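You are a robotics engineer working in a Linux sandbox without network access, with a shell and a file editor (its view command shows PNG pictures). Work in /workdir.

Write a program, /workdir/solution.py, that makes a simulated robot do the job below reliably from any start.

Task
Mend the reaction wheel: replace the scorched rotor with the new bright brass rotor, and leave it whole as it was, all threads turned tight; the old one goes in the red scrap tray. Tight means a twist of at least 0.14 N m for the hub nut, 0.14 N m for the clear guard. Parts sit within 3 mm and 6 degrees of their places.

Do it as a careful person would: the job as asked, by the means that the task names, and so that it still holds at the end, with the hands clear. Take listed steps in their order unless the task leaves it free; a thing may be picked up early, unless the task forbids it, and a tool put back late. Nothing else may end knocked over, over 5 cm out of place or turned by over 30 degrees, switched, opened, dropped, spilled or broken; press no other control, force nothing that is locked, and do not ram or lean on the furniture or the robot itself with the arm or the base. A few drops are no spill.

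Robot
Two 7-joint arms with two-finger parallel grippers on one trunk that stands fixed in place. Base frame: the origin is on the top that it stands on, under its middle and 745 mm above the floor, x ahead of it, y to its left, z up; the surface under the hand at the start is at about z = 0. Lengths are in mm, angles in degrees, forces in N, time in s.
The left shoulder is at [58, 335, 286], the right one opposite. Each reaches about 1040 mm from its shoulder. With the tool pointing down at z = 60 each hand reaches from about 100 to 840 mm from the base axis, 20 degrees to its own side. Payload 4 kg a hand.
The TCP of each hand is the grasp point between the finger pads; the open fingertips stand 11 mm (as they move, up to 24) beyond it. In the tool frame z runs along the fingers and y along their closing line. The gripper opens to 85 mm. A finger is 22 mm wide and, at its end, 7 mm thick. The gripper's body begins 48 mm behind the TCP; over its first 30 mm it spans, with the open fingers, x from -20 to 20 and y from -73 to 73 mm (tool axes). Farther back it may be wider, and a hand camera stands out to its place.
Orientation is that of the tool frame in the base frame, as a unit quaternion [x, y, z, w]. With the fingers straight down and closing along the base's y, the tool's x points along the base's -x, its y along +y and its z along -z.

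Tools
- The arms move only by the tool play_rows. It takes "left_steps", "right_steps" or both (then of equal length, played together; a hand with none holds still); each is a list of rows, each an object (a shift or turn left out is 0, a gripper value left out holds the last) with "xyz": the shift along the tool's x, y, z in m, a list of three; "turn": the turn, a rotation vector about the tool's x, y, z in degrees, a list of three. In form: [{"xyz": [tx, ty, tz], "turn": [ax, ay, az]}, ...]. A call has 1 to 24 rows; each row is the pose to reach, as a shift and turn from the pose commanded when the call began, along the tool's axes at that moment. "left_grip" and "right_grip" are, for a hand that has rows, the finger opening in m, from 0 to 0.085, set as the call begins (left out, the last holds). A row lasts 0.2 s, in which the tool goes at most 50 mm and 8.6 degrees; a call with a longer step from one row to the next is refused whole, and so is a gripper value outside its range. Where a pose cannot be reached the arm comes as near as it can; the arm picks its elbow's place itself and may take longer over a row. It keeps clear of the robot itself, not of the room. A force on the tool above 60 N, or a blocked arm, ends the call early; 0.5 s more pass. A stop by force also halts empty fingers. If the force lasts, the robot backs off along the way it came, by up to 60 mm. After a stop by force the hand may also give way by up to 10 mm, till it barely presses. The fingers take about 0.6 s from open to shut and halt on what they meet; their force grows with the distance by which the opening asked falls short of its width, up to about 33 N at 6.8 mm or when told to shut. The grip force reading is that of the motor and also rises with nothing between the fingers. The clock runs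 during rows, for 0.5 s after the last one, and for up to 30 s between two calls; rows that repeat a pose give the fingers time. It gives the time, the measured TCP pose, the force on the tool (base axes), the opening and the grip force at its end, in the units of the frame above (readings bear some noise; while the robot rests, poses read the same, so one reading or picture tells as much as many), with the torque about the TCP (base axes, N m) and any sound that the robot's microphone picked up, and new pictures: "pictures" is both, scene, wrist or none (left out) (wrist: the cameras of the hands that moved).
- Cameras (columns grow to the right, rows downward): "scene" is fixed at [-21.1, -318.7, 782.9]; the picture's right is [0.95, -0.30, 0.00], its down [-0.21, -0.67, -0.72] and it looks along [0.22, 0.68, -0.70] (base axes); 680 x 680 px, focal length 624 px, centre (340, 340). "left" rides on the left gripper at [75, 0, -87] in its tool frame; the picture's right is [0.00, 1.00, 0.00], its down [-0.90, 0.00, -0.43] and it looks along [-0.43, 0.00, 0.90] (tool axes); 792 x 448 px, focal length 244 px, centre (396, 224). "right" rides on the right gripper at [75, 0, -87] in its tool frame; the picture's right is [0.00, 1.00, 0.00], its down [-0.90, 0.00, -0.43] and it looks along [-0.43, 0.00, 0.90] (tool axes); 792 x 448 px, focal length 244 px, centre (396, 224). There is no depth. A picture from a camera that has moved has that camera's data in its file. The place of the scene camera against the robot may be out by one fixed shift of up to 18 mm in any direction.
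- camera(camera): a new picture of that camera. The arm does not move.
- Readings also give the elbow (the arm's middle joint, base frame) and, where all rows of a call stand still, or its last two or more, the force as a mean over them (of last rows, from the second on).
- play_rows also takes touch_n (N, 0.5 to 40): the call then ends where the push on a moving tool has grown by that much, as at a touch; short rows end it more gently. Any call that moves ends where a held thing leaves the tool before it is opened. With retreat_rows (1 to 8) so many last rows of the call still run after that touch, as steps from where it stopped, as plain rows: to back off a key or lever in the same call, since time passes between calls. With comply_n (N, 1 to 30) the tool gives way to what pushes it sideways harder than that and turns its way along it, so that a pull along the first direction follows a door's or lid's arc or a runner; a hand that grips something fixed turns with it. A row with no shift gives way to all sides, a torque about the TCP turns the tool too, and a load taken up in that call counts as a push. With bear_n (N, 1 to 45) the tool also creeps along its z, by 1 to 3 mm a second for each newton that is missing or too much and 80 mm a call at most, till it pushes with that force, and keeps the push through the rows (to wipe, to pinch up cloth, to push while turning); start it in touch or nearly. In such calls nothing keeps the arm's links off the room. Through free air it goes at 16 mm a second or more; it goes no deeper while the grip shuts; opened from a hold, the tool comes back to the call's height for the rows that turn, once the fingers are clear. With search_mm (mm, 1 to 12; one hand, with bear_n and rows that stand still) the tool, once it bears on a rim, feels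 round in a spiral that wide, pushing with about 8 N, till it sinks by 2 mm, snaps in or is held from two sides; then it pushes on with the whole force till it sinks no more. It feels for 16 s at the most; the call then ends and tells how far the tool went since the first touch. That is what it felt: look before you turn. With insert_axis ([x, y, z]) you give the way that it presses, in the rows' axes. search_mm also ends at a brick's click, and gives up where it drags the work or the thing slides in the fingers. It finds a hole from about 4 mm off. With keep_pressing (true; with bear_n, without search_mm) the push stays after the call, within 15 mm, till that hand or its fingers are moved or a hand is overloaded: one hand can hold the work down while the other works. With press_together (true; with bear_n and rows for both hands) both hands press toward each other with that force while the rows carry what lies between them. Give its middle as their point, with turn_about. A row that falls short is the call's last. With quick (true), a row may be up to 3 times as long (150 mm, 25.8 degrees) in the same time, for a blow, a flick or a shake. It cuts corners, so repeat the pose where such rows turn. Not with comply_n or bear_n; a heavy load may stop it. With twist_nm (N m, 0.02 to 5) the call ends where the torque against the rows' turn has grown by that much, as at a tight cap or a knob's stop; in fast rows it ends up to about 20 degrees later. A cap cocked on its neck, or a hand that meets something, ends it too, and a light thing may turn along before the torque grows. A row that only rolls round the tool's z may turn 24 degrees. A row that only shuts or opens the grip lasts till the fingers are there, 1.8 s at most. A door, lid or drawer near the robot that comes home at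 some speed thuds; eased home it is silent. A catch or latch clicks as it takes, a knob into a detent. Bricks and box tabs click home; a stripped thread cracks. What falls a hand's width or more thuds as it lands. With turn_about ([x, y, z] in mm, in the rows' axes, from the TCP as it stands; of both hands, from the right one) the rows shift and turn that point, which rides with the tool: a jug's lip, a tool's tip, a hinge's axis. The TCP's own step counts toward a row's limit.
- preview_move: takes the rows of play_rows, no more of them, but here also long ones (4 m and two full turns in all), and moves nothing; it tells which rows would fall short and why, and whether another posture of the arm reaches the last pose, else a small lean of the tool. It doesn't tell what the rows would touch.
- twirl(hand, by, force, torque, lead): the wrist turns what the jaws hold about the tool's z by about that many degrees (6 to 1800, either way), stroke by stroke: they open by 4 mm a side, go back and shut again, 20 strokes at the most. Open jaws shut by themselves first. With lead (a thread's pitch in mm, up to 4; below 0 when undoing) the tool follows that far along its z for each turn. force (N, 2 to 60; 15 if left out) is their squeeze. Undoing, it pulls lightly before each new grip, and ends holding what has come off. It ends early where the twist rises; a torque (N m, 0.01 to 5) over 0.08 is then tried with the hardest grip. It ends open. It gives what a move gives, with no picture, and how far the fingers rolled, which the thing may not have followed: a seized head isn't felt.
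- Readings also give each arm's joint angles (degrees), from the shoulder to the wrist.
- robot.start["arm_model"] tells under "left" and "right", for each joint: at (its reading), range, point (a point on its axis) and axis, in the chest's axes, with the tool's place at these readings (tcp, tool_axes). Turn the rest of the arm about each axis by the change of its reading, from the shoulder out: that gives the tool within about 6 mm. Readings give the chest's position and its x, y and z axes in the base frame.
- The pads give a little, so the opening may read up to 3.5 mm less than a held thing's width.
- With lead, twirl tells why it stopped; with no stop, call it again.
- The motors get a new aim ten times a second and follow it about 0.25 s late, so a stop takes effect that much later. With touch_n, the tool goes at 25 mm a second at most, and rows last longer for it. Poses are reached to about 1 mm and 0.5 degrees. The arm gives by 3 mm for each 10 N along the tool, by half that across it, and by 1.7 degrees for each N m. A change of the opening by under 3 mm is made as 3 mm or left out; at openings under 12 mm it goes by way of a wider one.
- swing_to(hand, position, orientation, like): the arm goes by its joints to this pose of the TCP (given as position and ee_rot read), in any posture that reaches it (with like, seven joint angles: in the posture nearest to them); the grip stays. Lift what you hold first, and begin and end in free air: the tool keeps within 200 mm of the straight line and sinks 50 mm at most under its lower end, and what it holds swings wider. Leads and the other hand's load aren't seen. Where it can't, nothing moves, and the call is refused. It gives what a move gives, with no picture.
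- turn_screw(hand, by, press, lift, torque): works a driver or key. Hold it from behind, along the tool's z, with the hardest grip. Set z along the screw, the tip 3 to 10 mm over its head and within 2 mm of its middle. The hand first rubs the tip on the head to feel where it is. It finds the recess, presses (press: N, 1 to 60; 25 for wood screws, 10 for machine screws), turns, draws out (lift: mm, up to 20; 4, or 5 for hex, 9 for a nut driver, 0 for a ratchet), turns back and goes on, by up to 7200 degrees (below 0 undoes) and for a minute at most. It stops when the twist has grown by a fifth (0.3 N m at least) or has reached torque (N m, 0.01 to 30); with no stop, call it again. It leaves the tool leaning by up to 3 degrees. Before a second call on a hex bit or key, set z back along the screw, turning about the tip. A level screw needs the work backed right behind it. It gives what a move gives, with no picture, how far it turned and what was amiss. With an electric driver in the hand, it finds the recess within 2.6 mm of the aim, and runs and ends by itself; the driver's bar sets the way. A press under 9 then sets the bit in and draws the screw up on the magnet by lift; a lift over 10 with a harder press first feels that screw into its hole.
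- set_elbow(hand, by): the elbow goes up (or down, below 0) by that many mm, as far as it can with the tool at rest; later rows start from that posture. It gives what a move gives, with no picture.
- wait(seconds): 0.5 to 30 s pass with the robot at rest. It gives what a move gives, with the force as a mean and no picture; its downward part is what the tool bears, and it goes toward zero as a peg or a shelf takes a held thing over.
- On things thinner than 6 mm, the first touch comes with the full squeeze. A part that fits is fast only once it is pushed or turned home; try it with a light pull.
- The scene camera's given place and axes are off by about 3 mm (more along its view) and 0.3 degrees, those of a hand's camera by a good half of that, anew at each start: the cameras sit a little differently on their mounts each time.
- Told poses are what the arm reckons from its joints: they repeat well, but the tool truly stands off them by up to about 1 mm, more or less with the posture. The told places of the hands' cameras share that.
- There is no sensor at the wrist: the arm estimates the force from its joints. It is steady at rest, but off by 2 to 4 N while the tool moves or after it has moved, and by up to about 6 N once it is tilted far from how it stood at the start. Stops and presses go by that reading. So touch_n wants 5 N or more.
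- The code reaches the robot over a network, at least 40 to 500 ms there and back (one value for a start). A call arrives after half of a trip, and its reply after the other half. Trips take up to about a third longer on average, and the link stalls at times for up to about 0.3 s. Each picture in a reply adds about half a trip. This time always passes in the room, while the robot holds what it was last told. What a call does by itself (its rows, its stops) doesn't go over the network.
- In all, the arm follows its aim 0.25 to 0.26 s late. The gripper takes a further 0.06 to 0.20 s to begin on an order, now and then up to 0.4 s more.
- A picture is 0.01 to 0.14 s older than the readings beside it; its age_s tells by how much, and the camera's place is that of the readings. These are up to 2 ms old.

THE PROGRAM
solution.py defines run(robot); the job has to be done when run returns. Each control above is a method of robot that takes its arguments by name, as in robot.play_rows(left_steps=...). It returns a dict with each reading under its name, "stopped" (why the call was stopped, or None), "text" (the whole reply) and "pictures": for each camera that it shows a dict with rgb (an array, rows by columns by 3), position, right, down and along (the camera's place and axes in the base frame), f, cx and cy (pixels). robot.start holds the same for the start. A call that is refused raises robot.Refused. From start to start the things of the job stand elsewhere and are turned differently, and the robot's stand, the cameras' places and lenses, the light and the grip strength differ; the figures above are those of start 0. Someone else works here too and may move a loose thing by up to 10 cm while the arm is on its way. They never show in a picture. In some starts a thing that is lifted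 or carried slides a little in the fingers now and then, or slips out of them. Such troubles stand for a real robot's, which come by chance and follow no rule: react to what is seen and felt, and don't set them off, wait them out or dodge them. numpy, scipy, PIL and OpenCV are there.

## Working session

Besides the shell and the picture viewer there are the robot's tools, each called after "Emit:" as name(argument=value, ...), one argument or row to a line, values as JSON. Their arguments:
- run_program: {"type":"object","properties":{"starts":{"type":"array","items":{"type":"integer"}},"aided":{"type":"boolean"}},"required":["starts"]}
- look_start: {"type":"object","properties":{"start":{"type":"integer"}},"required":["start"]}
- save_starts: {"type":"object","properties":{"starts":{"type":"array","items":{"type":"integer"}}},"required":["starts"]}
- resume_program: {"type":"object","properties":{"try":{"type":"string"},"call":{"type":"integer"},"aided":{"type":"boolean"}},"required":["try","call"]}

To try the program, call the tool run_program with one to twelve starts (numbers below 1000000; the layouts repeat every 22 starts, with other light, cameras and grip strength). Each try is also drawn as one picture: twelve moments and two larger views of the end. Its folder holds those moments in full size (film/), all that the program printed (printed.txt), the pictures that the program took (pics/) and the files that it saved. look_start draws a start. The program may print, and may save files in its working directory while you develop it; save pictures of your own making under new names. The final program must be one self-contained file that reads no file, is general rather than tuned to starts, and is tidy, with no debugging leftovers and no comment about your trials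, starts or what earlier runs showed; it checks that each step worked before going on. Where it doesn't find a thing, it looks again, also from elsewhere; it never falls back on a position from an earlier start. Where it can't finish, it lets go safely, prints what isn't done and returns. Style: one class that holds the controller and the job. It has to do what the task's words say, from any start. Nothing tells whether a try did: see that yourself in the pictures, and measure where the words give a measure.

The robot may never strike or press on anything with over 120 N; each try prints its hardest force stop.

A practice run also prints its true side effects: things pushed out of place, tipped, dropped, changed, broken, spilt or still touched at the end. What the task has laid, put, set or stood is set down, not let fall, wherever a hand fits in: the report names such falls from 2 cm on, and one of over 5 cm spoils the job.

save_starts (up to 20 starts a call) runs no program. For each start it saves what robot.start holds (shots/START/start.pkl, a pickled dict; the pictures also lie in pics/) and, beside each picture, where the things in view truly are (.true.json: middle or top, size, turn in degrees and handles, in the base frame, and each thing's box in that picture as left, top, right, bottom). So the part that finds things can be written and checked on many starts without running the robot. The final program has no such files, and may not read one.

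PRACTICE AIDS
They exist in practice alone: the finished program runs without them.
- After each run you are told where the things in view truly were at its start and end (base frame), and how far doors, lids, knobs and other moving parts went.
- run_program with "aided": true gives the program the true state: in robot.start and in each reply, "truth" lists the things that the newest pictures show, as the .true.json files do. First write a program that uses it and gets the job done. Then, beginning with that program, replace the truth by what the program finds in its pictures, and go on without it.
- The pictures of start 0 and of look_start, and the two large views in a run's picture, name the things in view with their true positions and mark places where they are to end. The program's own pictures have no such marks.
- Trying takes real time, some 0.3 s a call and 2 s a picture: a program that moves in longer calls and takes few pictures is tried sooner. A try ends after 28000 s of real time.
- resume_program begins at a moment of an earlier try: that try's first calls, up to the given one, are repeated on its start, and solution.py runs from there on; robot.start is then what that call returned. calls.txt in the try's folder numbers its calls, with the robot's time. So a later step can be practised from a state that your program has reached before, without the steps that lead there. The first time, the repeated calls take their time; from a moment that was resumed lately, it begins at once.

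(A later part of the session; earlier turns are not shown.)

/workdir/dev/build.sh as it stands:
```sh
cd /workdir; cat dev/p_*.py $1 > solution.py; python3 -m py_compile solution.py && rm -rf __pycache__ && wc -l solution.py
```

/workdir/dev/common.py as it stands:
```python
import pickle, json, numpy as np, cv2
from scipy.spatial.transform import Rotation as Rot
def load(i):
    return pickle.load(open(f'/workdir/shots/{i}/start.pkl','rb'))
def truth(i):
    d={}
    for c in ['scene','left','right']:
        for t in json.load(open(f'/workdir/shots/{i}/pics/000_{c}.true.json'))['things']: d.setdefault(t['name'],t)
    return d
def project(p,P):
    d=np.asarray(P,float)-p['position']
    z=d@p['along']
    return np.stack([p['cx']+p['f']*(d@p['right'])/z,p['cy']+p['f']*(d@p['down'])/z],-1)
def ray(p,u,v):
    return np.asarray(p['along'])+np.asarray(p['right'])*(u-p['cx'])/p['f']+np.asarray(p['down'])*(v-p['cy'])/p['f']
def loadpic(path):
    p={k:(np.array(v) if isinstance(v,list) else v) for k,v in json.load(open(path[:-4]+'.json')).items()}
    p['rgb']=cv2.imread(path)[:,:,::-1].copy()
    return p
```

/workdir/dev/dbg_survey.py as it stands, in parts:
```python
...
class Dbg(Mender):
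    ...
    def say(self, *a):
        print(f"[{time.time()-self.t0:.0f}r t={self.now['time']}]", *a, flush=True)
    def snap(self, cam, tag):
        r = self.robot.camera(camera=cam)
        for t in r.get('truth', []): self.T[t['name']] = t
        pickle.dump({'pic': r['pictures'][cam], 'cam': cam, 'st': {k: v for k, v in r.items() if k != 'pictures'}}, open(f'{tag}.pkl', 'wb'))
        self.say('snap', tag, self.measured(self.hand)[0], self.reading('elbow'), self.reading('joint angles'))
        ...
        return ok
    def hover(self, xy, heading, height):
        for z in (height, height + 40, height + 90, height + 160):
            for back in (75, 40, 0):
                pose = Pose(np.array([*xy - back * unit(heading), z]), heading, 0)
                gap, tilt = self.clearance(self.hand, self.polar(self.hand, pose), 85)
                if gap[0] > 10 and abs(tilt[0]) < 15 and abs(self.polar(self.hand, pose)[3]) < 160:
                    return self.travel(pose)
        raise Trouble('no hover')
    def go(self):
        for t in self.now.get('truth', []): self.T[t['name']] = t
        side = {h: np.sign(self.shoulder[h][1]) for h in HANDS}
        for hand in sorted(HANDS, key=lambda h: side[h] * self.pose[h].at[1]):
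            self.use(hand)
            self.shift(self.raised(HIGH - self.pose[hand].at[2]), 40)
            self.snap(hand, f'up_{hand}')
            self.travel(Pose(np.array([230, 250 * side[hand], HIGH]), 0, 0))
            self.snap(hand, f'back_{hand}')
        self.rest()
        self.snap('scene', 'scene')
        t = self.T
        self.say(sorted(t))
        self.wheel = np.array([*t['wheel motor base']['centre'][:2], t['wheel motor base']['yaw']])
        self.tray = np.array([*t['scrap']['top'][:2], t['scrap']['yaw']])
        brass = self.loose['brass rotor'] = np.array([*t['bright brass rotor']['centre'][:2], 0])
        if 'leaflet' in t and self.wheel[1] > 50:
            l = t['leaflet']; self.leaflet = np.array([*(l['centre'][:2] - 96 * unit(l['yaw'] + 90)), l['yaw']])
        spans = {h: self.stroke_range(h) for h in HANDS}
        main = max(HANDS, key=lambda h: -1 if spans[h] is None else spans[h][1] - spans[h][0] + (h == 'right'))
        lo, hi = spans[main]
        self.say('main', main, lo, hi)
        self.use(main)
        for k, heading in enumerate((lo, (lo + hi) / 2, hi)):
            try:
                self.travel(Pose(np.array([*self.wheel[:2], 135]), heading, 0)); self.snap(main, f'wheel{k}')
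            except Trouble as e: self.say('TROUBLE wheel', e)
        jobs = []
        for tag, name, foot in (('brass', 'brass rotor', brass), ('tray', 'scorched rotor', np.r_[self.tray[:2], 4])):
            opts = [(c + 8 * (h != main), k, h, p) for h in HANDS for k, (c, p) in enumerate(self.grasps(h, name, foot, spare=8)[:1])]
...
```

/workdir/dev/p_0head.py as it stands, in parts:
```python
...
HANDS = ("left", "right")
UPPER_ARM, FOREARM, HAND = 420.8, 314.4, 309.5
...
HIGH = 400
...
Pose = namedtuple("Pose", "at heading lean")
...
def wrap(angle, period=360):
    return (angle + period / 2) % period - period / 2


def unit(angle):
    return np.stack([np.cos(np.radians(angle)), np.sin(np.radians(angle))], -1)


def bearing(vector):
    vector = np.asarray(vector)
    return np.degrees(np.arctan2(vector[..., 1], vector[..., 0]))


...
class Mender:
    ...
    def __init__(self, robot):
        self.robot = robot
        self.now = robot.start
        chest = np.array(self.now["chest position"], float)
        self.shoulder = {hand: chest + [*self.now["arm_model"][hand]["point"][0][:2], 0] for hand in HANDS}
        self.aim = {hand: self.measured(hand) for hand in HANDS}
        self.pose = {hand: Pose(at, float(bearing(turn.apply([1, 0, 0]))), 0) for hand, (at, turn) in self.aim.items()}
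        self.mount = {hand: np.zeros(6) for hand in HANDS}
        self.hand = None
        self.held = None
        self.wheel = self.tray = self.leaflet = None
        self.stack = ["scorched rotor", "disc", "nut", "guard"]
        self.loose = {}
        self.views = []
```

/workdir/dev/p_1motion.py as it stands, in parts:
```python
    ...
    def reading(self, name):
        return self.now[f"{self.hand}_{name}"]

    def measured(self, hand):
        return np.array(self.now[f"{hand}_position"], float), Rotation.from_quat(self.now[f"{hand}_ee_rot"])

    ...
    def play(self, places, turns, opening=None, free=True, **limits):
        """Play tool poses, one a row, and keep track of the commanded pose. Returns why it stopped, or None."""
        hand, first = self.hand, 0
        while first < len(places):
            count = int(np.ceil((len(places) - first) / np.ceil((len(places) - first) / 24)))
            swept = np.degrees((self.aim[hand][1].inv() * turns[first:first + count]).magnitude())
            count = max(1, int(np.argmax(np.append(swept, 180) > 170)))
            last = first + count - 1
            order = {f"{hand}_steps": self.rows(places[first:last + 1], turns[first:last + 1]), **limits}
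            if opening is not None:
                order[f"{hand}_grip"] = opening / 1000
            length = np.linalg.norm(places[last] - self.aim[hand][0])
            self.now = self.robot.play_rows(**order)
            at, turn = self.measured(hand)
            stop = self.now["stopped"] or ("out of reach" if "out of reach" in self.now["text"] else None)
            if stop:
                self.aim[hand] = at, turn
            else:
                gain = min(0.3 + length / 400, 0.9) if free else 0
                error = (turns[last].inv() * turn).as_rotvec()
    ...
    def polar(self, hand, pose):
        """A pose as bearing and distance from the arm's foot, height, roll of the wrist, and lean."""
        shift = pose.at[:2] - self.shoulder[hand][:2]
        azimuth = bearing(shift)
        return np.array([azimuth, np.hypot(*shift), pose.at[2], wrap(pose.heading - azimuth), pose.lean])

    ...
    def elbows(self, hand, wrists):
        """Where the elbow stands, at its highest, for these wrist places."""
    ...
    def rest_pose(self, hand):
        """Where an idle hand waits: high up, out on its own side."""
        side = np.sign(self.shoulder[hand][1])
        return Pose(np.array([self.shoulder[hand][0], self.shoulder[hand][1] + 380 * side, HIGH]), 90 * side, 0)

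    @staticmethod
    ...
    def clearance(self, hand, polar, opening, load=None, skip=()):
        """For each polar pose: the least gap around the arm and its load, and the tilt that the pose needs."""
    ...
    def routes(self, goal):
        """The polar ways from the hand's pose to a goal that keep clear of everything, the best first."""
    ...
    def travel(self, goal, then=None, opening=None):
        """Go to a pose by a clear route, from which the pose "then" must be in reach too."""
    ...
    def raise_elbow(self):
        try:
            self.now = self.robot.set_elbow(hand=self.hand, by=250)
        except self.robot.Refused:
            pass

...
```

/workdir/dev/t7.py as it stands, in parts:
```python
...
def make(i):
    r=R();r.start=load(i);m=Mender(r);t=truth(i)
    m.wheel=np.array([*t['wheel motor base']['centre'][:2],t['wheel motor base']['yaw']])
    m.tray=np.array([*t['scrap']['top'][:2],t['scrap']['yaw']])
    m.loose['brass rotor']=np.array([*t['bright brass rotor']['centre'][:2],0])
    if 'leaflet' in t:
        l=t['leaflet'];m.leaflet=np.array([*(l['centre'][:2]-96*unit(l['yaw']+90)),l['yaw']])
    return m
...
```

Emit:
run_program(
  starts=[0,1,2,3],
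  aided=true,
)

```text
start 0: the program ran to its end; ended at 47 s after 32 calls; force stops 0; side effects: none; picture: runs/012_start0/film.png
truly, at the start (base frame, mm): wheel motor base middle [189.0, 367.0, 34.0], turned -99.0 degrees; bright brass rotor middle [166.0, 67.0, 8.0], turned 88.0 degrees; encoder disc middle [189.0, 367.0, 52.0], turned -99.0 degrees; hub nut middle [189.0, 367.0, 65.0], turned -99.0 degrees; clear guard middle [189.0, 367.0, 55.0], turned -99.0 degrees; scorched rotor middle [189.0, 367.0, 38.0], turned -99.0 degrees; scrap top [75.0, 195.0, 4.0], turned 14.0 degrees; leaflet middle [402.0, 346.0, 133.0], turned -82.0 degrees; bronze filter middle [355.0, -305.0, 22.0], turned -90.0 degrees; microfibre cloth middle [450.0, 1049.0, 223.0], its own corners [[610.0, 1223.0, 223.0], [287.0, 1208.0, 224.0], [296.0, 885.0, 223.0], [618.0, 900.0, 225.0]], 100% lying open
truly, at the end (base frame, mm): wheel motor base middle [189.0, 367.0, 34.0], turned -99.0 degrees; bright brass rotor middle [166.0, 67.0, 8.0], turned 88.0 degrees; encoder disc middle [189.0, 367.0, 52.0], turned -99.0 degrees; hub nut middle [189.0, 367.0, 65.0], turned -99.0 degrees; clear guard middle [189.0, 367.0, 55.0], turned -99.0 degrees; scorched rotor middle [189.0, 367.0, 38.0], turned -99.0 degrees; scrap top [75.0, 195.0, 4.0], turned 14.0 degrees; red scrap tray middle [75.0, 195.0, 15.0], turned 14.0 degrees; leaflet middle [402.0, 346.0, 133.0], turned -82.0 degrees
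[2r t=1.1] snap up_right [376.    8.1 400.6] [167.0, -226.0, 678.9] [46.2, 20.7, -0.8, 63.7, 0.2, 95.4, 133.0]
[10r t=8.2] snap back_right [ 229.9 -250.5  401. ] [-58.0, -371.8, 688.0] [17.1, -17.2, -4.7, 103.0, -1.3, 94.4, -21.9]
[17r t=15.1] snap up_left [438.3 611.4 400.6] [205.0, 403.1, 673.9] [-24.6, 22.4, 20.8, 62.1, -7.8, 96.7, -136.9]
[24r t=22.0] snap back_left [230.1 250.6 400.5] [-54.8, 381.9, 686.9] [21.7, -17.4, -1.8, 103.2, -0.5, 94.1, -23.8]
[30r t=27.7] snap scene [ 59.9 709.7 400. ] [142.2, 406.9, 691.9] [-38.2, 14.6, 69.8, 81.2, -13.8, 93.5, 16.7]
[30r t=27.7] ['bright brass rotor', 'bronze filter', 'clear guard', 'encoder disc', 'hub nut', 'leaflet', 'microfibre cloth', 'red scrap tray', 'scorched rotor', 'scrap', 'wheel motor base']
[30r t=27.7] main right -25.47470226214574 124.52529773785426
[33r t=30.6] TROUBLE wheel there is no clear way to [189. 367. 135.]
[35r t=32.8] TROUBLE wheel there is no clear way to [189. 367. 135.]
[38r t=35.0] TROUBLE wheel there is no clear way to [189. 367. 135.]
[38r t=35.0] brass right Pose(at=array([166. ,  67. ,  21.6]), heading=np.float64(75.07127630529), lean=0)
[46r t=42.1] snap brass [145.2  -6.8  99.6] [171.9, -185.8, 664.9] [54.2, 26.1, -27.6, 123.2, 20.7, 35.5, -21.2]
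[46r t=42.1] tray right Pose(at=array([ 75. , 195. ,  25.6]), heading=np.float64(-51.62505366641001), lean=0)
[51r t=46.7] snap tray [ 75.6 195.  140.1] [57.0, -70.0, 617.1] [91.8, 38.0, 6.4, 84.3, -4.8, 58.0, -135.8]
[51r t=46.7] end

start 1: the program crashed; ended at 16 s after 11 calls; force stops 1, the hardest at 63 N; side effects: none; picture: runs/012_start1/film.png
truly, at the start (base frame, mm): wheel motor base middle [249.0, 186.0, 34.0], turned -112.0 degrees; bright brass rotor middle [29.0, 200.0, 8.0], turned 84.0 degrees; encoder disc middle [249.0, 186.0, 52.0], turned -112.0 degrees; hub nut middle [249.0, 186.0, 65.0], turned -112.0 degrees; clear guard middle [249.0, 186.0, 55.0], turned -112.0 degrees; scorched rotor middle [249.0, 186.0, 38.0], turned -112.0 degrees; scrap top [371.0, 427.0, 4.0], turned -118.0 degrees; leaflet middle [383.0, -12.0, 133.0], turned -126.0 degrees; red scrap tray middle [371.0, 427.0, 15.0], turned -118.0 degrees
truly, at the end (base frame, mm): wheel motor base middle [249.0, 186.0, 34.0], turned -112.0 degrees; bright brass rotor middle [29.0, 200.0, 8.0], turned 84.0 degrees; encoder disc middle [249.0, 186.0, 52.0], turned -112.0 degrees; hub nut middle [249.0, 186.0, 65.0], turned -112.0 degrees; clear guard middle [249.0, 186.0, 55.0], turned -112.0 degrees; scorched rotor middle [249.0, 186.0, 38.0], turned -112.0 degrees; scrap top [371.0, 427.0, 4.0], turned -118.0 degrees; red scrap tray middle [371.0, 427.0, 15.0], turned -118.0 degrees; leaflet middle [-72.0, -678.0, 133.0], turned -135.0 degrees; window sash middle [379.0, -545.0, 720.0], turned to -0.0 degrees (shut 0.0, open 80.0)
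truly, parts that move: window sash turns from 0 (shut) to 80 (open) degrees: -0 at the start, -0 to -0 on the way, -0 at the end
[2r t=1.1] snap up_right [371.9  50.7 399.9] [179.0, -195.1, 666.0] [50.2, 25.3, -0.6, 56.8, 0.2, 97.8, 129.3]
[10r t=9.1] snap back_right [ 229.8 -249.9  399.9] [-54.2, -384.1, 686.9] [22.9, -17.4, -1.1, 103.4, -0.4, 94.0, -24.0]
[14r t=13.7] STOP stopped in row 14 (right hand): the force on the tool passed its limit at 63 N (the readings are from after the stop); the commanded pose is now the measured one , -331.8, 698.0]
right joints allow a turn about the tool's z of: [160.0, -240.0]
chest position: [0.0, -0.1, 285.9]
chest axes: [[1.0, -0.0002, -0.0001], [0.0002, 1.0, 0.0001], [0.0001, -0.0001, 1.0]]
stops so far: 1, the hardest at 63 N
stopped in row 14 (right hand): the force on the tool passed its limit at 63 N (the readings are from after the stop); the commanded pose is now the measured one
Traceback (most recent call last):
  File "solution.py", line 472, in run
    Dbg(robot).go()
    ~~~~~~~~~~~~~^^
  File "solution.py", line 437, in go
    self.use(hand)
    ~~~~~~~~^^^^^^
  File "solution.py", line 357, in use
    self.rest()
    ~~~~~~~~~^^
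  File "solution.py", line 362, in rest
    self.travel(self.rest_pose(self.hand))
    ~~~~~~~~~~~^^^^^^^^^^^^^^^^^^^^^^^^^^^
  File "solution.py", line 319, in travel
    stop = self.play(*self.timed(way, 24 if self.held else 45), opening=opening)
  File "solution.py", line 418, in play
    stop = super().play(*a, **k)
  File "solution.py", line 107, in play
    self.now = self.robot.play_rows(**order)
               ~~~~~~~~~~~~~~~~~~~~^^^^^^^^^
Refused: row 1 steps farther than a row can; nothing moved

start 2: the program ran to its end; ended at 71 s after 40 calls; force stops 0; side effects: none; picture: runs/012_start2/film.png
truly, at the start (base frame, mm): wheel motor base middle [53.0, -179.0, 34.0], turned 92.0 degrees; bright brass rotor middle [170.0, -223.0, 8.0], turned -48.0 degrees; encoder disc middle [53.0, -179.0, 52.0], turned 92.0 degrees; hub nut middle [53.0, -179.0, 65.0], turned 92.0 degrees; clear guard middle [53.0, -179.0, 55.0], turned 92.0 degrees; scorched rotor middle [53.0, -179.0, 38.0], turned 92.0 degrees; scrap top [208.0, -478.0, 4.0], turned 67.0 degrees; red scrap tray middle [208.0, -478.0, 15.0], turned 67.0 degrees
truly, at the end (base frame, mm): wheel motor base middle [53.0, -179.0, 34.0], turned 92.0 degrees; bright brass rotor middle [170.0, -223.0, 8.0], turned -48.0 degrees; encoder disc middle [53.0, -179.0, 52.0], turned 92.0 degrees; hub nut middle [53.0, -179.0, 65.0], turned 92.0 degrees; clear guard middle [53.0, -179.0, 55.0], turned 92.0 degrees; scorched rotor middle [53.0, -179.0, 38.0], turned 92.0 degrees; scrap top [208.0, -478.0, 4.0], turned 67.0 degrees; red scrap tray middle [208.0, -478.0, 15.0], turned 67.0 degrees; leaflet middle [-242.0, -310.0, 133.0], turned 75.0 degrees
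[2r t=1.0] snap up_left [455.3 -66.7 400. ] [243.1, 145.9, 617.2] [46.3, 38.0, 4.0, 34.9, -2.6, 107.2, 136.1]
[10r t=9.1] snap back_left [229.7 250.  400.1] [-60.9, 366.9, 687.2] [14.5, -17.5, -6.1, 103.2, -2.0, 94.1, -20.5]
[17r t=16.1] snap up_right [ 376.6 -501.5  400.3] [107.1, -336.9, 704.0] [-1.0, 6.0, 31.9, 83.7, -3.2, 91.0, -147.3]
[24r t=23.6] snap back_right [ 230.1 -250.2  399.9] [-15.1, -444.9, 684.0] [54.5, -19.3, 17.5, 103.8, 6.0, 94.6, -37.4]
[32r t=30.8] snap scene [  59.2 -709.7  398.8] [1.9, -402.1, 697.0] [41.8, -13.2, 121.4, 81.1, 11.3, 92.1, -9.4]
[32r t=30.8] ['bright brass rotor', 'clear guard', 'encoder disc', 'hub nut', 'red scrap tray', 'scorched rotor', 'scrap', 'wheel motor base']
[32r t=30.8] main left -230.7988485355973 -140.7988485355973
[45r t=44.1] snap wheel0 [  52.5 -178.7  135.2] [102.8, 78.1, 620.1] [81.5, 37.6, -15.1, 88.0, 11.2, 55.7, 130.7]
[51r t=47.3] snap wheel1 [  53.3 -178.9  135. ] [70.0, 79.0, 623.0] [88.9, 36.8, -3.0, 88.0, 2.4, 55.4, 93.3]
[55r t=50.4] snap wheel2 [  53.2 -179.   135.4] [39.0, 80.0, 623.8] [95.9, 36.5, 8.8, 88.5, -6.5, 55.4, 55.6]
[55r t=50.4] brass left Pose(at=array([ 170. , -223. ,   21.6]), heading=np.float64(-48.76378158670258), lean=0)
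[61r t=55.6] snap brass [ 144.5 -192.9  100.3] [22.8, 36.9, 585.9] [98.4, 44.1, 30.7, 86.5, -25.4, 56.5, -11.8]
[72r t=66.9] tray right Pose(at=array([ 209.7, -479.7,   27.2]), heading=np.float64(-45.05805041530707), lean=-10)
[77r t=70.7] snap tray [ 155.7 -424.5  140.6] [151.9, -294.2, 695.0] [28.0, 12.6, 86.6, 144.2, -12.6, 48.4, 24.1]
[77r t=70.7] end

start 3: the program crashed; ended at 17 s after 14 calls; force stops 3, the hardest at 60 N; side effects: none; picture: runs/012_start3/film.png
truly, at the start (base frame, mm): wheel motor base middle [247.0, 320.0, 34.0], turned -174.0 degrees; bright brass rotor middle [78.0, 194.0, 8.0], turned 75.0 degrees; encoder disc middle [247.0, 320.0, 52.0], turned -174.0 degrees; hub nut middle [247.0, 320.0, 65.0], turned -174.0 degrees; clear guard middle [247.0, 320.0, 55.0], turned -174.0 degrees; scorched rotor middle [247.0, 320.0, 38.0], turned -174.0 degrees; scrap top [340.0, 503.0, 4.0], turned -132.0 degrees; leaflet middle [365.0, 101.0, 133.0], turned -144.0 degrees; red scrap tray middle [340.0, 503.0, 15.0], turned -132.0 degrees
truly, at the end (base frame, mm): wheel motor base middle [247.0, 320.0, 34.0], turned -174.0 degrees; bright brass rotor middle [78.0, 194.0, 8.0], turned 75.0 degrees; encoder disc middle [247.0, 320.0, 52.0], turned -174.0 degrees; hub nut middle [247.0, 320.0, 65.0], turned -174.0 degrees; clear guard middle [247.0, 320.0, 55.0], turned -174.0 degrees; scorched rotor middle [247.0, 320.0, 38.0], turned -174.0 degrees; scrap top [340.0, 503.0, 4.0], turned -132.0 degrees; red scrap tray middle [340.0, 503.0, 15.0], turned -132.0 degrees; leaflet middle [-72.0, -678.0, 133.0], turned -135.0 degrees; window sash middle [379.0, -545.0, 720.0], turned to -0.0 degrees (shut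 0.0, open 80.0)
truly, parts that move: window sash turns from 0 (shut) to 80 (open) degrees: -0 at the start, -0 to -0 on the way, -0 at the end
d in row 14 (right hand): the force on the tool passed its limit at 60 N (the readings are from after the stop); the commanded pose is now the measured one 9]
right_elbow: [1.1, -327.9, 702.1]
right joints allow a turn about the tool's z of: [170.0, -240.0]
chest position: [-0.0, -0.2, 285.8]
chest axes: [[1.0, 0.0, 0.0], [0.0, 1.0, 0.0], [0.0, 0.0, 1.0]]
stops so far: 1, the hardest at 60 N
stopped in row 14 (right hand): the force on the tool passed its limit at 60 N (the readings are from after the stop); the commanded pose is now the measured one
[16r t=14.6] STOP stopped in row 2 (right hand): the force on the tool passed its limit at 60 N (the readings are from after the stop); the commanded pose is now the measured one ]
right_elbow: [-10.0, -326.1, 700.9]
right joints allow a turn about the tool's z of: [170.0, -240.0]
chest position: [-0.0, -0.2, 285.8]
chest axes: [[1.0, 0.0, 0.0], [0.0, 1.0, 0.0], [0.0, 0.0, 1.0]]
stops so far: 2, the hardest at 60 N
stopped in row 2 (right hand): the force on the tool passed its limit at 60 N (the readings are from after the stop); the commanded pose is now the measured one
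[18r t=16.8] STOP stopped in row 2 (right hand): the force on the tool passed its limit at 60 N (the readings are from after the stop); the commanded pose is now the measured one ]
right_elbow: [-16.0, -325.9, 700.0]
right joints allow a turn about the tool's z of: [170.0, -240.0]
chest position: [-0.0, -0.3, 285.8]
chest axes: [[1.0, 0.0, 0.0], [0.0, 1.0, 0.0], [0.0, 0.0, 1.0]]
stops so far: 3, the hardest at 60 N
stopped in row 2 (right hand): the force on the tool passed its limit at 60 N (the readings are from after the stop); the commanded pose is now the measured one
Traceback (most recent call last):
  File "solution.py", line 472, in run
    Dbg(robot).go()
    ~~~~~~~~~~~~~^^
  File "solution.py", line 437, in go
    self.use(hand)
    ~~~~~~~~^^^^^^
  File "solution.py", line 357, in use
    self.rest()
    ~~~~~~~~~^^
  File "solution.py", line 362, in rest
    self.travel(self.rest_pose(self.hand))
    ~~~~~~~~~~~^^^^^^^^^^^^^^^^^^^^^^^^^^^
  File "solution.py", line 326, in travel
    raise Trouble("there is no clear way to " + str(np.round(goal.at)))
<run_path>.Trouble: there is no clear way to [  60. -710.  400.]
```

View /workdir/runs/012_start1/film.png

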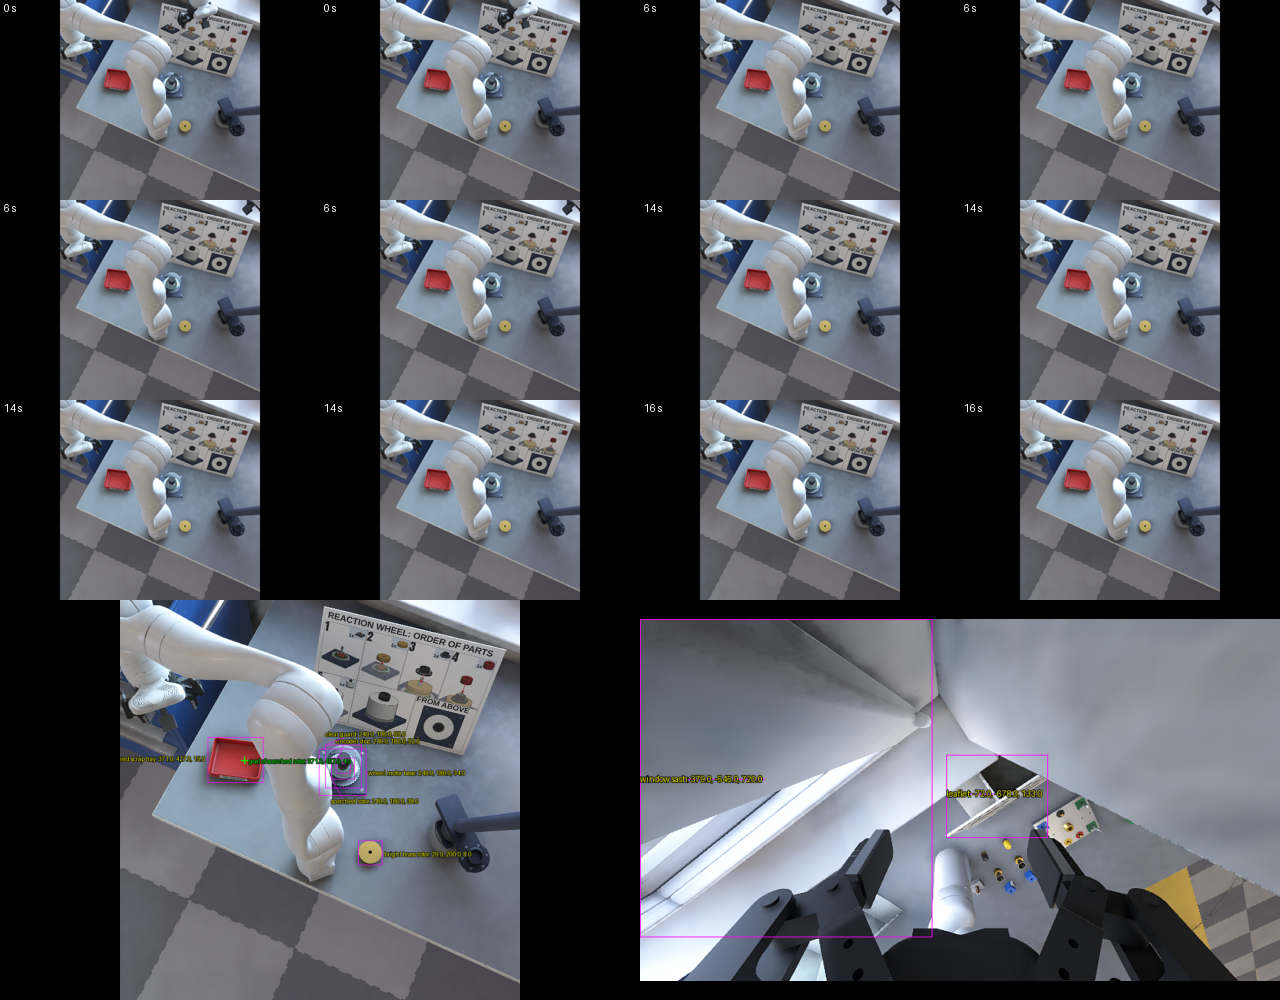

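```bash
cd /workdir && ls runs/012_start1 runs/012_start1/film runs/012_start1/pics; cat runs/012_start1/calls.txt | cut -c1-200
```

```text
runs/012_start1:
back_right.pkl
calls.txt
film
film.png
pics
printed.txt
solution.py
up_right.pkl

runs/012_start1/film:
00_0s.png
01_0s.png
02_6s.png
03_6s.png
04_6s.png
05_6s.png
06_14s.png
07_14s.png
08_14s.png
09_14s.png
10_16s.png
11_16s.png

runs/012_start1/pics:
000_left.json
000_left.png
000_right.json
000_right.png
000_scene.json
000_scene.png
002_right.json
002_right.png
007_right.json
007_right.png
1 1.1 s play_rows
2 1.4 s camera
3 1.9 s preview_move
4 5.5 s play_rows
5 9.1 s play_rows
6 9.3 s camera
7 10.0 s preview_move
8 13.7 s play_rows
9 15.6 s set_elbow
10 16.0 s preview_move
```

```bash
cd /workdir
cd dev && cat > t8.py <<'E'
from common import *
import sys
def top(p,xs,ys,z=0):
    X,Y=np.meshgrid(xs,ys,indexing='ij');P=np.stack([X,Y,np.full_like(X,z)],-1)
    uv=project(p,P).astype(np.float32);d=(P-p['position'])@p['along']
    im=cv2.remap(p['rgb'],uv[...,0],uv[...,1],cv2.INTER_LINEAR)
    h,w=p['rgb'].shape[:2]
    ok=(d>0)&(uv[...,0]>0)&(uv[...,0]<w-1)&(uv[...,1]>0)&(uv[...,1]<h-1)
    if w==792: ok&=~((uv[...,1]>258)&(abs(uv[...,0]-396)<85+ (uv[...,1]-258)*1.5+30)&((abs(uv[...,0]-396)>85)|(uv[...,1]>385)))
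    return im,ok
xs=np.arange(900,-500,-4.);ys=np.arange(1100,-1100,-4.)
tiles=[]
for i in map(int,sys.argv[1:]):
    s=load(i);out=np.zeros((len(xs),len(ys),3),np.uint8)
    for c in ('scene','left','right') if s['left_position'][1]>200 else ('scene','right','left'):
        im,ok=top(s['pictures'][c],xs,ys);out[ok]=im[ok]
    out=np.ascontiguousarray(out[:,:,::-1])
    for y in (335,-335):
        cv2.circle(out,(int((1100-y)/4),int((900-58)/4)),12,(0,0,255),2);cv2.circle(out,(int((1100-y)/4),int((900-58)/4)),75,(0,255,0),1)
    cv2.putText(out,str(i),(5,25),0,.9,(0,255,255),2);tiles.append(out)
while len(tiles)%3: tiles.append(tiles[0]*0)
cv2.imwrite('/workdir/tmp/map.png',np.vstack([np.hstack(tiles[k:k+3]) for k in range(0,len(tiles),3)]))
E
python3 t8.py 0 1 2 3 4 5 6 7 8 9 10 11
```

```text
(no output)
```

View /workdir/tmp/map.png

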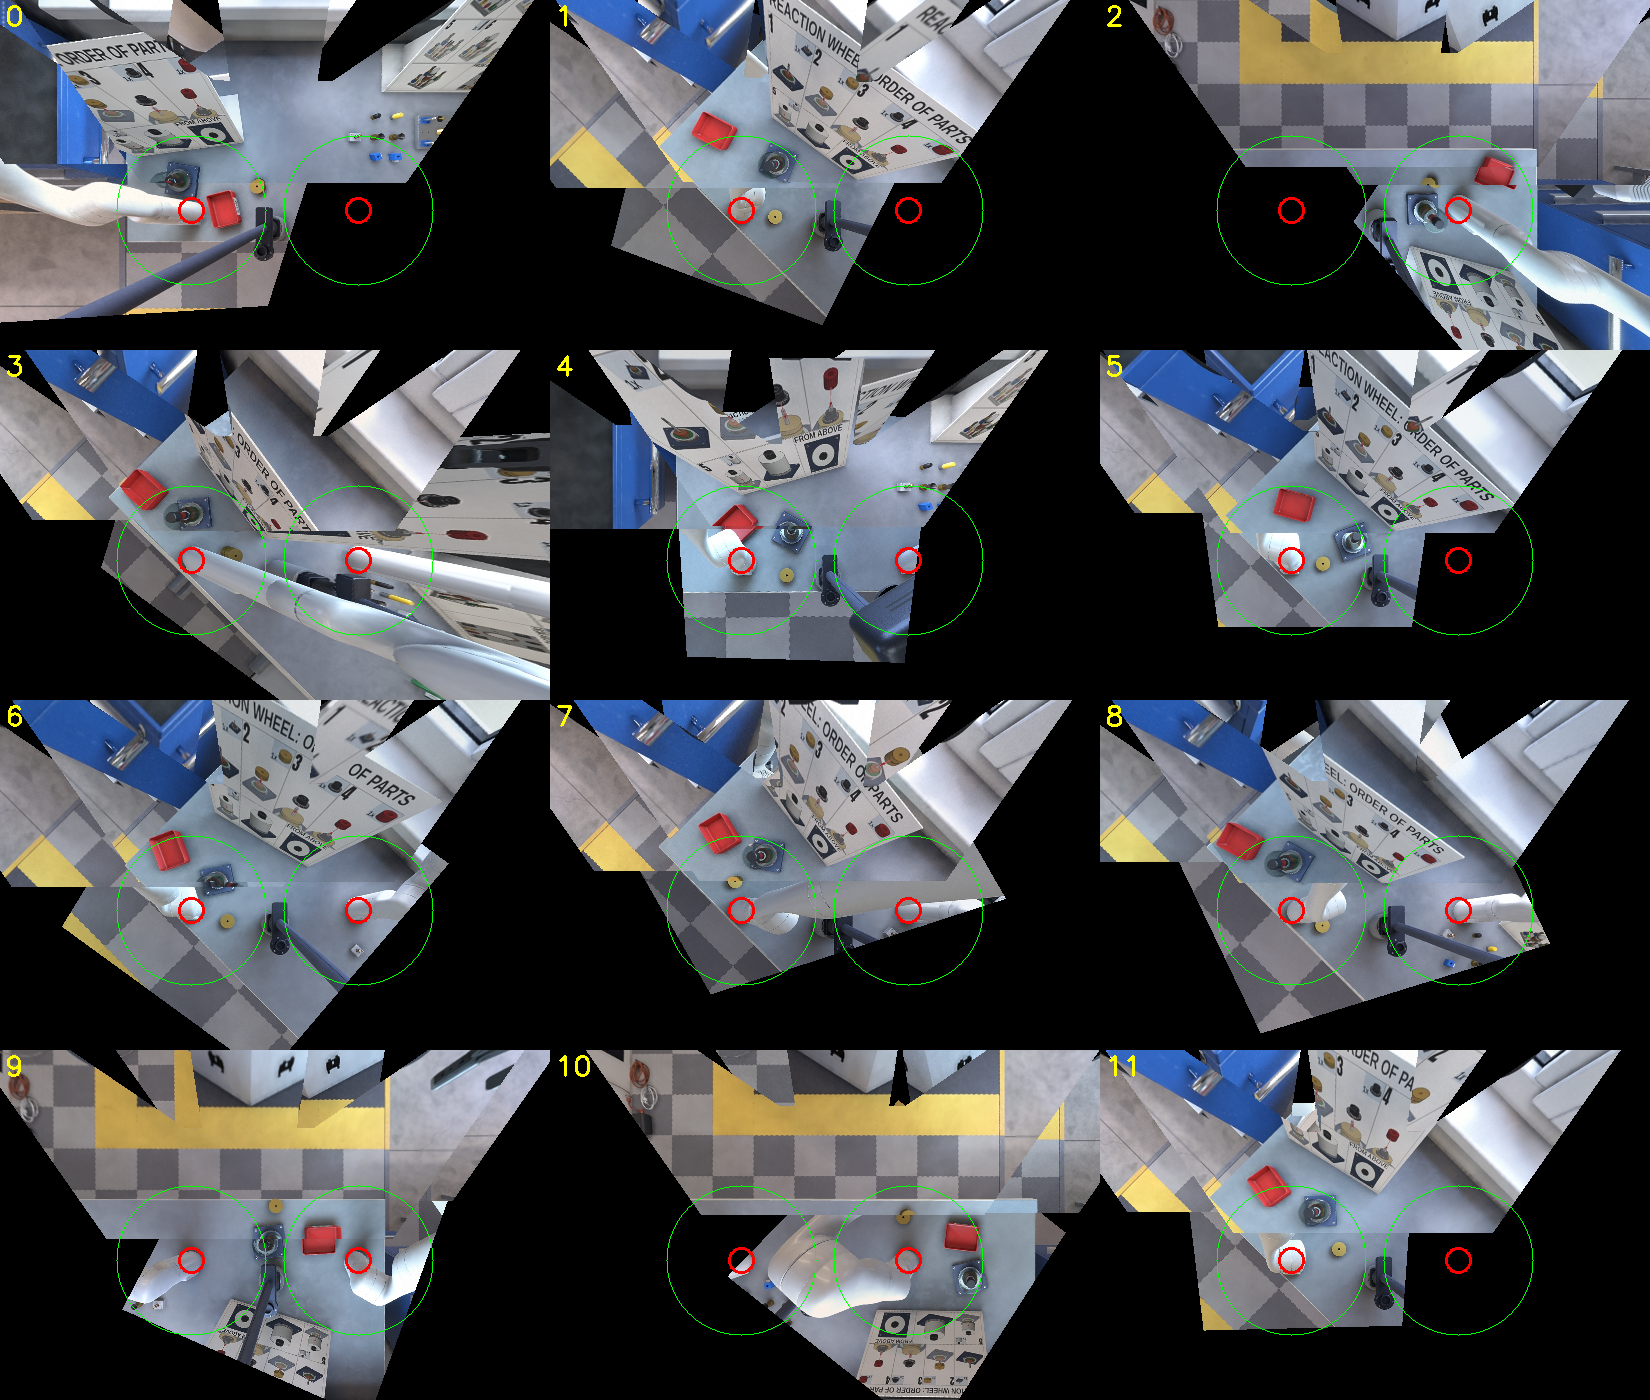

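```bash
cd /workdir
python3 - <<'E'
p='dev/p_1motion.py';s=open(p).read()
s=s.replace('''        """Where an idle hand waits: high up, out on its own side."""
        side = np.sign(self.shoulder[hand][1])
        return Pose(np.array([self.shoulder[hand][0], self.shoulder[hand][1] + 380 * side, HIGH]), 90 * side, 0)
''','''        """Where an idle hand waits: drawn in, or turned outward if its arm stands among the work."""
        if hand != self.near:
            return self.lookout(hand)
        side = np.sign(self.shoulder[hand][1])
        return Pose(np.array([self.shoulder[hand][0], self.shoulder[hand][1] + 310 * side, HIGH]), 90 * side, 0)

    def lookout(self, hand):
        """The pose from which a hand's camera sees the table around the arm's foot."""
        return Pose(np.array([230, 250 * np.sign(self.shoulder[hand][1]), HIGH]), 0, 0)
''')
s=s.replace('''        hand, first = self.hand, 0
        while first < len(places):
''','''        hand, first = self.hand, 0
        at, turn = self.aim[hand]
        swing = (turn.inv() * turns[0]).as_rotvec(degrees=True)
        extra = int(max(np.linalg.norm(places[0] - at) / 49, np.hypot(*swing[:2]) / 3, abs(swing[2]) / 20))
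        if extra:
            shares = np.arange(1, extra + 2)[:-1, None] / (extra + 1)
            places = np.r_[at + shares * (places[0] - at), places]
            turns = Rotation.concatenate([turn * Rotation.from_rotvec(shares * swing, degrees=True), turns])
        while first < len(places):
''')
open(p,'w').write(s)
p='dev/p_0head.py';s=open(p).read()
s=s.replace('''        self.hand = None
''','''        self.far, self.near = sorted(HANDS, key=lambda hand: abs(self.pose[hand].at[1]))
        self.hand = None
''')
open(p,'w').write(s)
E
cd dev && cat > t9.py <<'E'
from t7 import *
np.set_printoptions(precision=1,suppress=True,linewidth=220)
m=make(0);m.hand='right';m.pose['right']=m.lookout('right')
goal=Pose(np.array([189,367,135.]),50,0)
s,e=m.polar('right',m.pose['right']),m.polar('right',goal)
for way in ([s,e],[s,np.r_[e[:2],400,e[3:]],e]):
    fine=np.concatenate([np.linspace(a,b,20) for a,b in zip(way,way[1:])])
    g,t=m.clearance('right',fine,85);print(g,t)
print(len(m.routes(goal)))
E
python3 t9.py
```

```text
[137.3 153.5 172.6 193.8 216.7 238.3 237.3 204.  172.9 145.4 113.8  90.7  78.7  70.7  66.7  67.4  73.   53.9  39.9   9.7] [ 0.   0.   0.   0.   0.   0.   0.   0.   0.   0.   0.   0.   0.   0.   0.   0.   0.   0.   0.  -0.1]
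[137.3 160.1 183.8 208.1 233.  258.2 280.6 269.6 250.5 235.6 226.  216.3 205.2 175.9 146.2 116.5  86.8  57.7  30.9   9.5   9.5   8.2   6.4   5.    4.1   3.5   3.3   3.5   4.    4.7   5.7   6.8   8.1   9.5  11.   10.6
  10.2   9.9   9.7   9.7] [  0.    0.    0.    0.    0.    0.    0.    0.    0.    0.    0.    0.    0.    0.    0.   -1.8  -6.6 -11.2 -15.7 -20.1 -20.1 -18.6 -17.2 -15.8 -14.5 -13.2 -11.9 -10.7  -9.6  -8.5  -7.4  -6.4  -5.4  -4.5  -3.6  -2.8
  -2.1  -1.4  -0.7  -0.1]
23
```

```bash
cd /workdir && python3 - <<'E'
p='dev/p_1motion.py';s=open(p).read()
s=s.replace('''            self.travel(self.rest_pose(self.hand))
            self.raise_elbow()
''','''            self.travel(self.rest_pose(self.hand))
            self.square_up()

    def square_up(self):
        """Bring the arm back into its upright plane, with the hand high in free air."""
        hand = self.hand
        at, turn = self.aim[hand]
        azimuth, _, _, roll, _ = self.polar(hand, self.pose[hand])
        wrist = at - HAND * turn.apply([0, 0, 1])
        elbow = self.elbows(hand, wrist[None])[0]
        if np.linalg.norm(self.reading("elbow") - elbow) < 30:
            return
        upper, fore, tool = (bearing([link[2], link[:2] @ unit(azimuth)]) % 360
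                             for link in (elbow - self.shoulder[hand], wrist - elbow, at - wrist))
        sense = np.sign(self.robot.start["arm_model"][hand]["axis"][0][2])
        like = [sense * azimuth, wrap(upper), 0, wrap(fore - upper), 0, wrap(tool - fore), sense * roll]
        try:
            self.now = self.robot.swing_to(hand=hand, position=at.tolist(), orientation=turn.as_quat().tolist(),
                                           like=[float(angle) for angle in like])
        except self.robot.Refused:
            return
        self.aim[hand] = self.measured(hand)
''')
open(p,'w').write(s)
p='dev/dbg_survey.py';s=open(p).read()
s=s.replace("""        for hand in sorted(HANDS, key=lambda h: side[h] * self.pose[h].at[1]):""","""        for hand in (self.far, self.near):""")
s=s.replace("Pose(np.array([230, 250 * side[hand], HIGH]), 0, 0)","self.lookout(hand)")
s=s.replace("""    def hover(""","""    def square_up(self):
        self.say('square', self.reading('elbow'), self.reading('joint angles'))
        super().square_up()
        self.say('   ->', self.reading('elbow'), self.reading('joint angles'), self.measured(self.hand)[0], self.now['stopped'])
    def hover(""")
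s=s.replace("if 'leaflet' in t and self.wheel[1] > 50:","if 'leaflet' in t and np.linalg.norm(np.array(t['leaflet']['centre'][:2]) - self.wheel[:2]) < 520:")
s=s.replace("        self.say(sorted(t))\n","")
s=s.replace("for t in r.get('truth', []): self.T[t['name']] = t","for t in r.get('truth', []): self.keep(t)")
s=s.replace("for t in self.now.get('truth', []): self.T[t['name']] = t","for t in self.now.get('truth', []): self.keep(t)")
s=s.replace("""    def snap(""","""    def keep(self, t):
        if t['name'] != 'leaflet' or abs(t['centre'][1] - (150 if self.near == 'left' else -300)) < 330: self.T[t['name']] = t
    def snap(""")
s=s.replace("        self.say('main', main, lo, hi)","        self.say('main', main, lo, hi, 'leaflet', self.leaflet)")
open(p,'w').write(s)
E
sh dev/build.sh dev/dbg_survey.py; python3 -c "
import sys;sys.path.insert(0,'dev')
from common import *
s=load(0);print(s['arm_model']['left'].keys());print(s['arm_model']['left']['axis'][0],s['arm_model']['right']['axis'][0],s['arm_model']['left']['range'])"
```

```text
511 solution.py
dict_keys(['at', 'range', 'point', 'axis', 'slides', 'tcp', 'tool_axes'])
[0.0, 0.0, -1.0] [0.0, 0.0, 1.0] [[-175.0, 175.0], [-126.0, 126.0], [-175.0, 175.0], [2.0, 145.0], [-175.0, 175.0], [-117.0, 117.0], [-175.0, 175.0]]
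```

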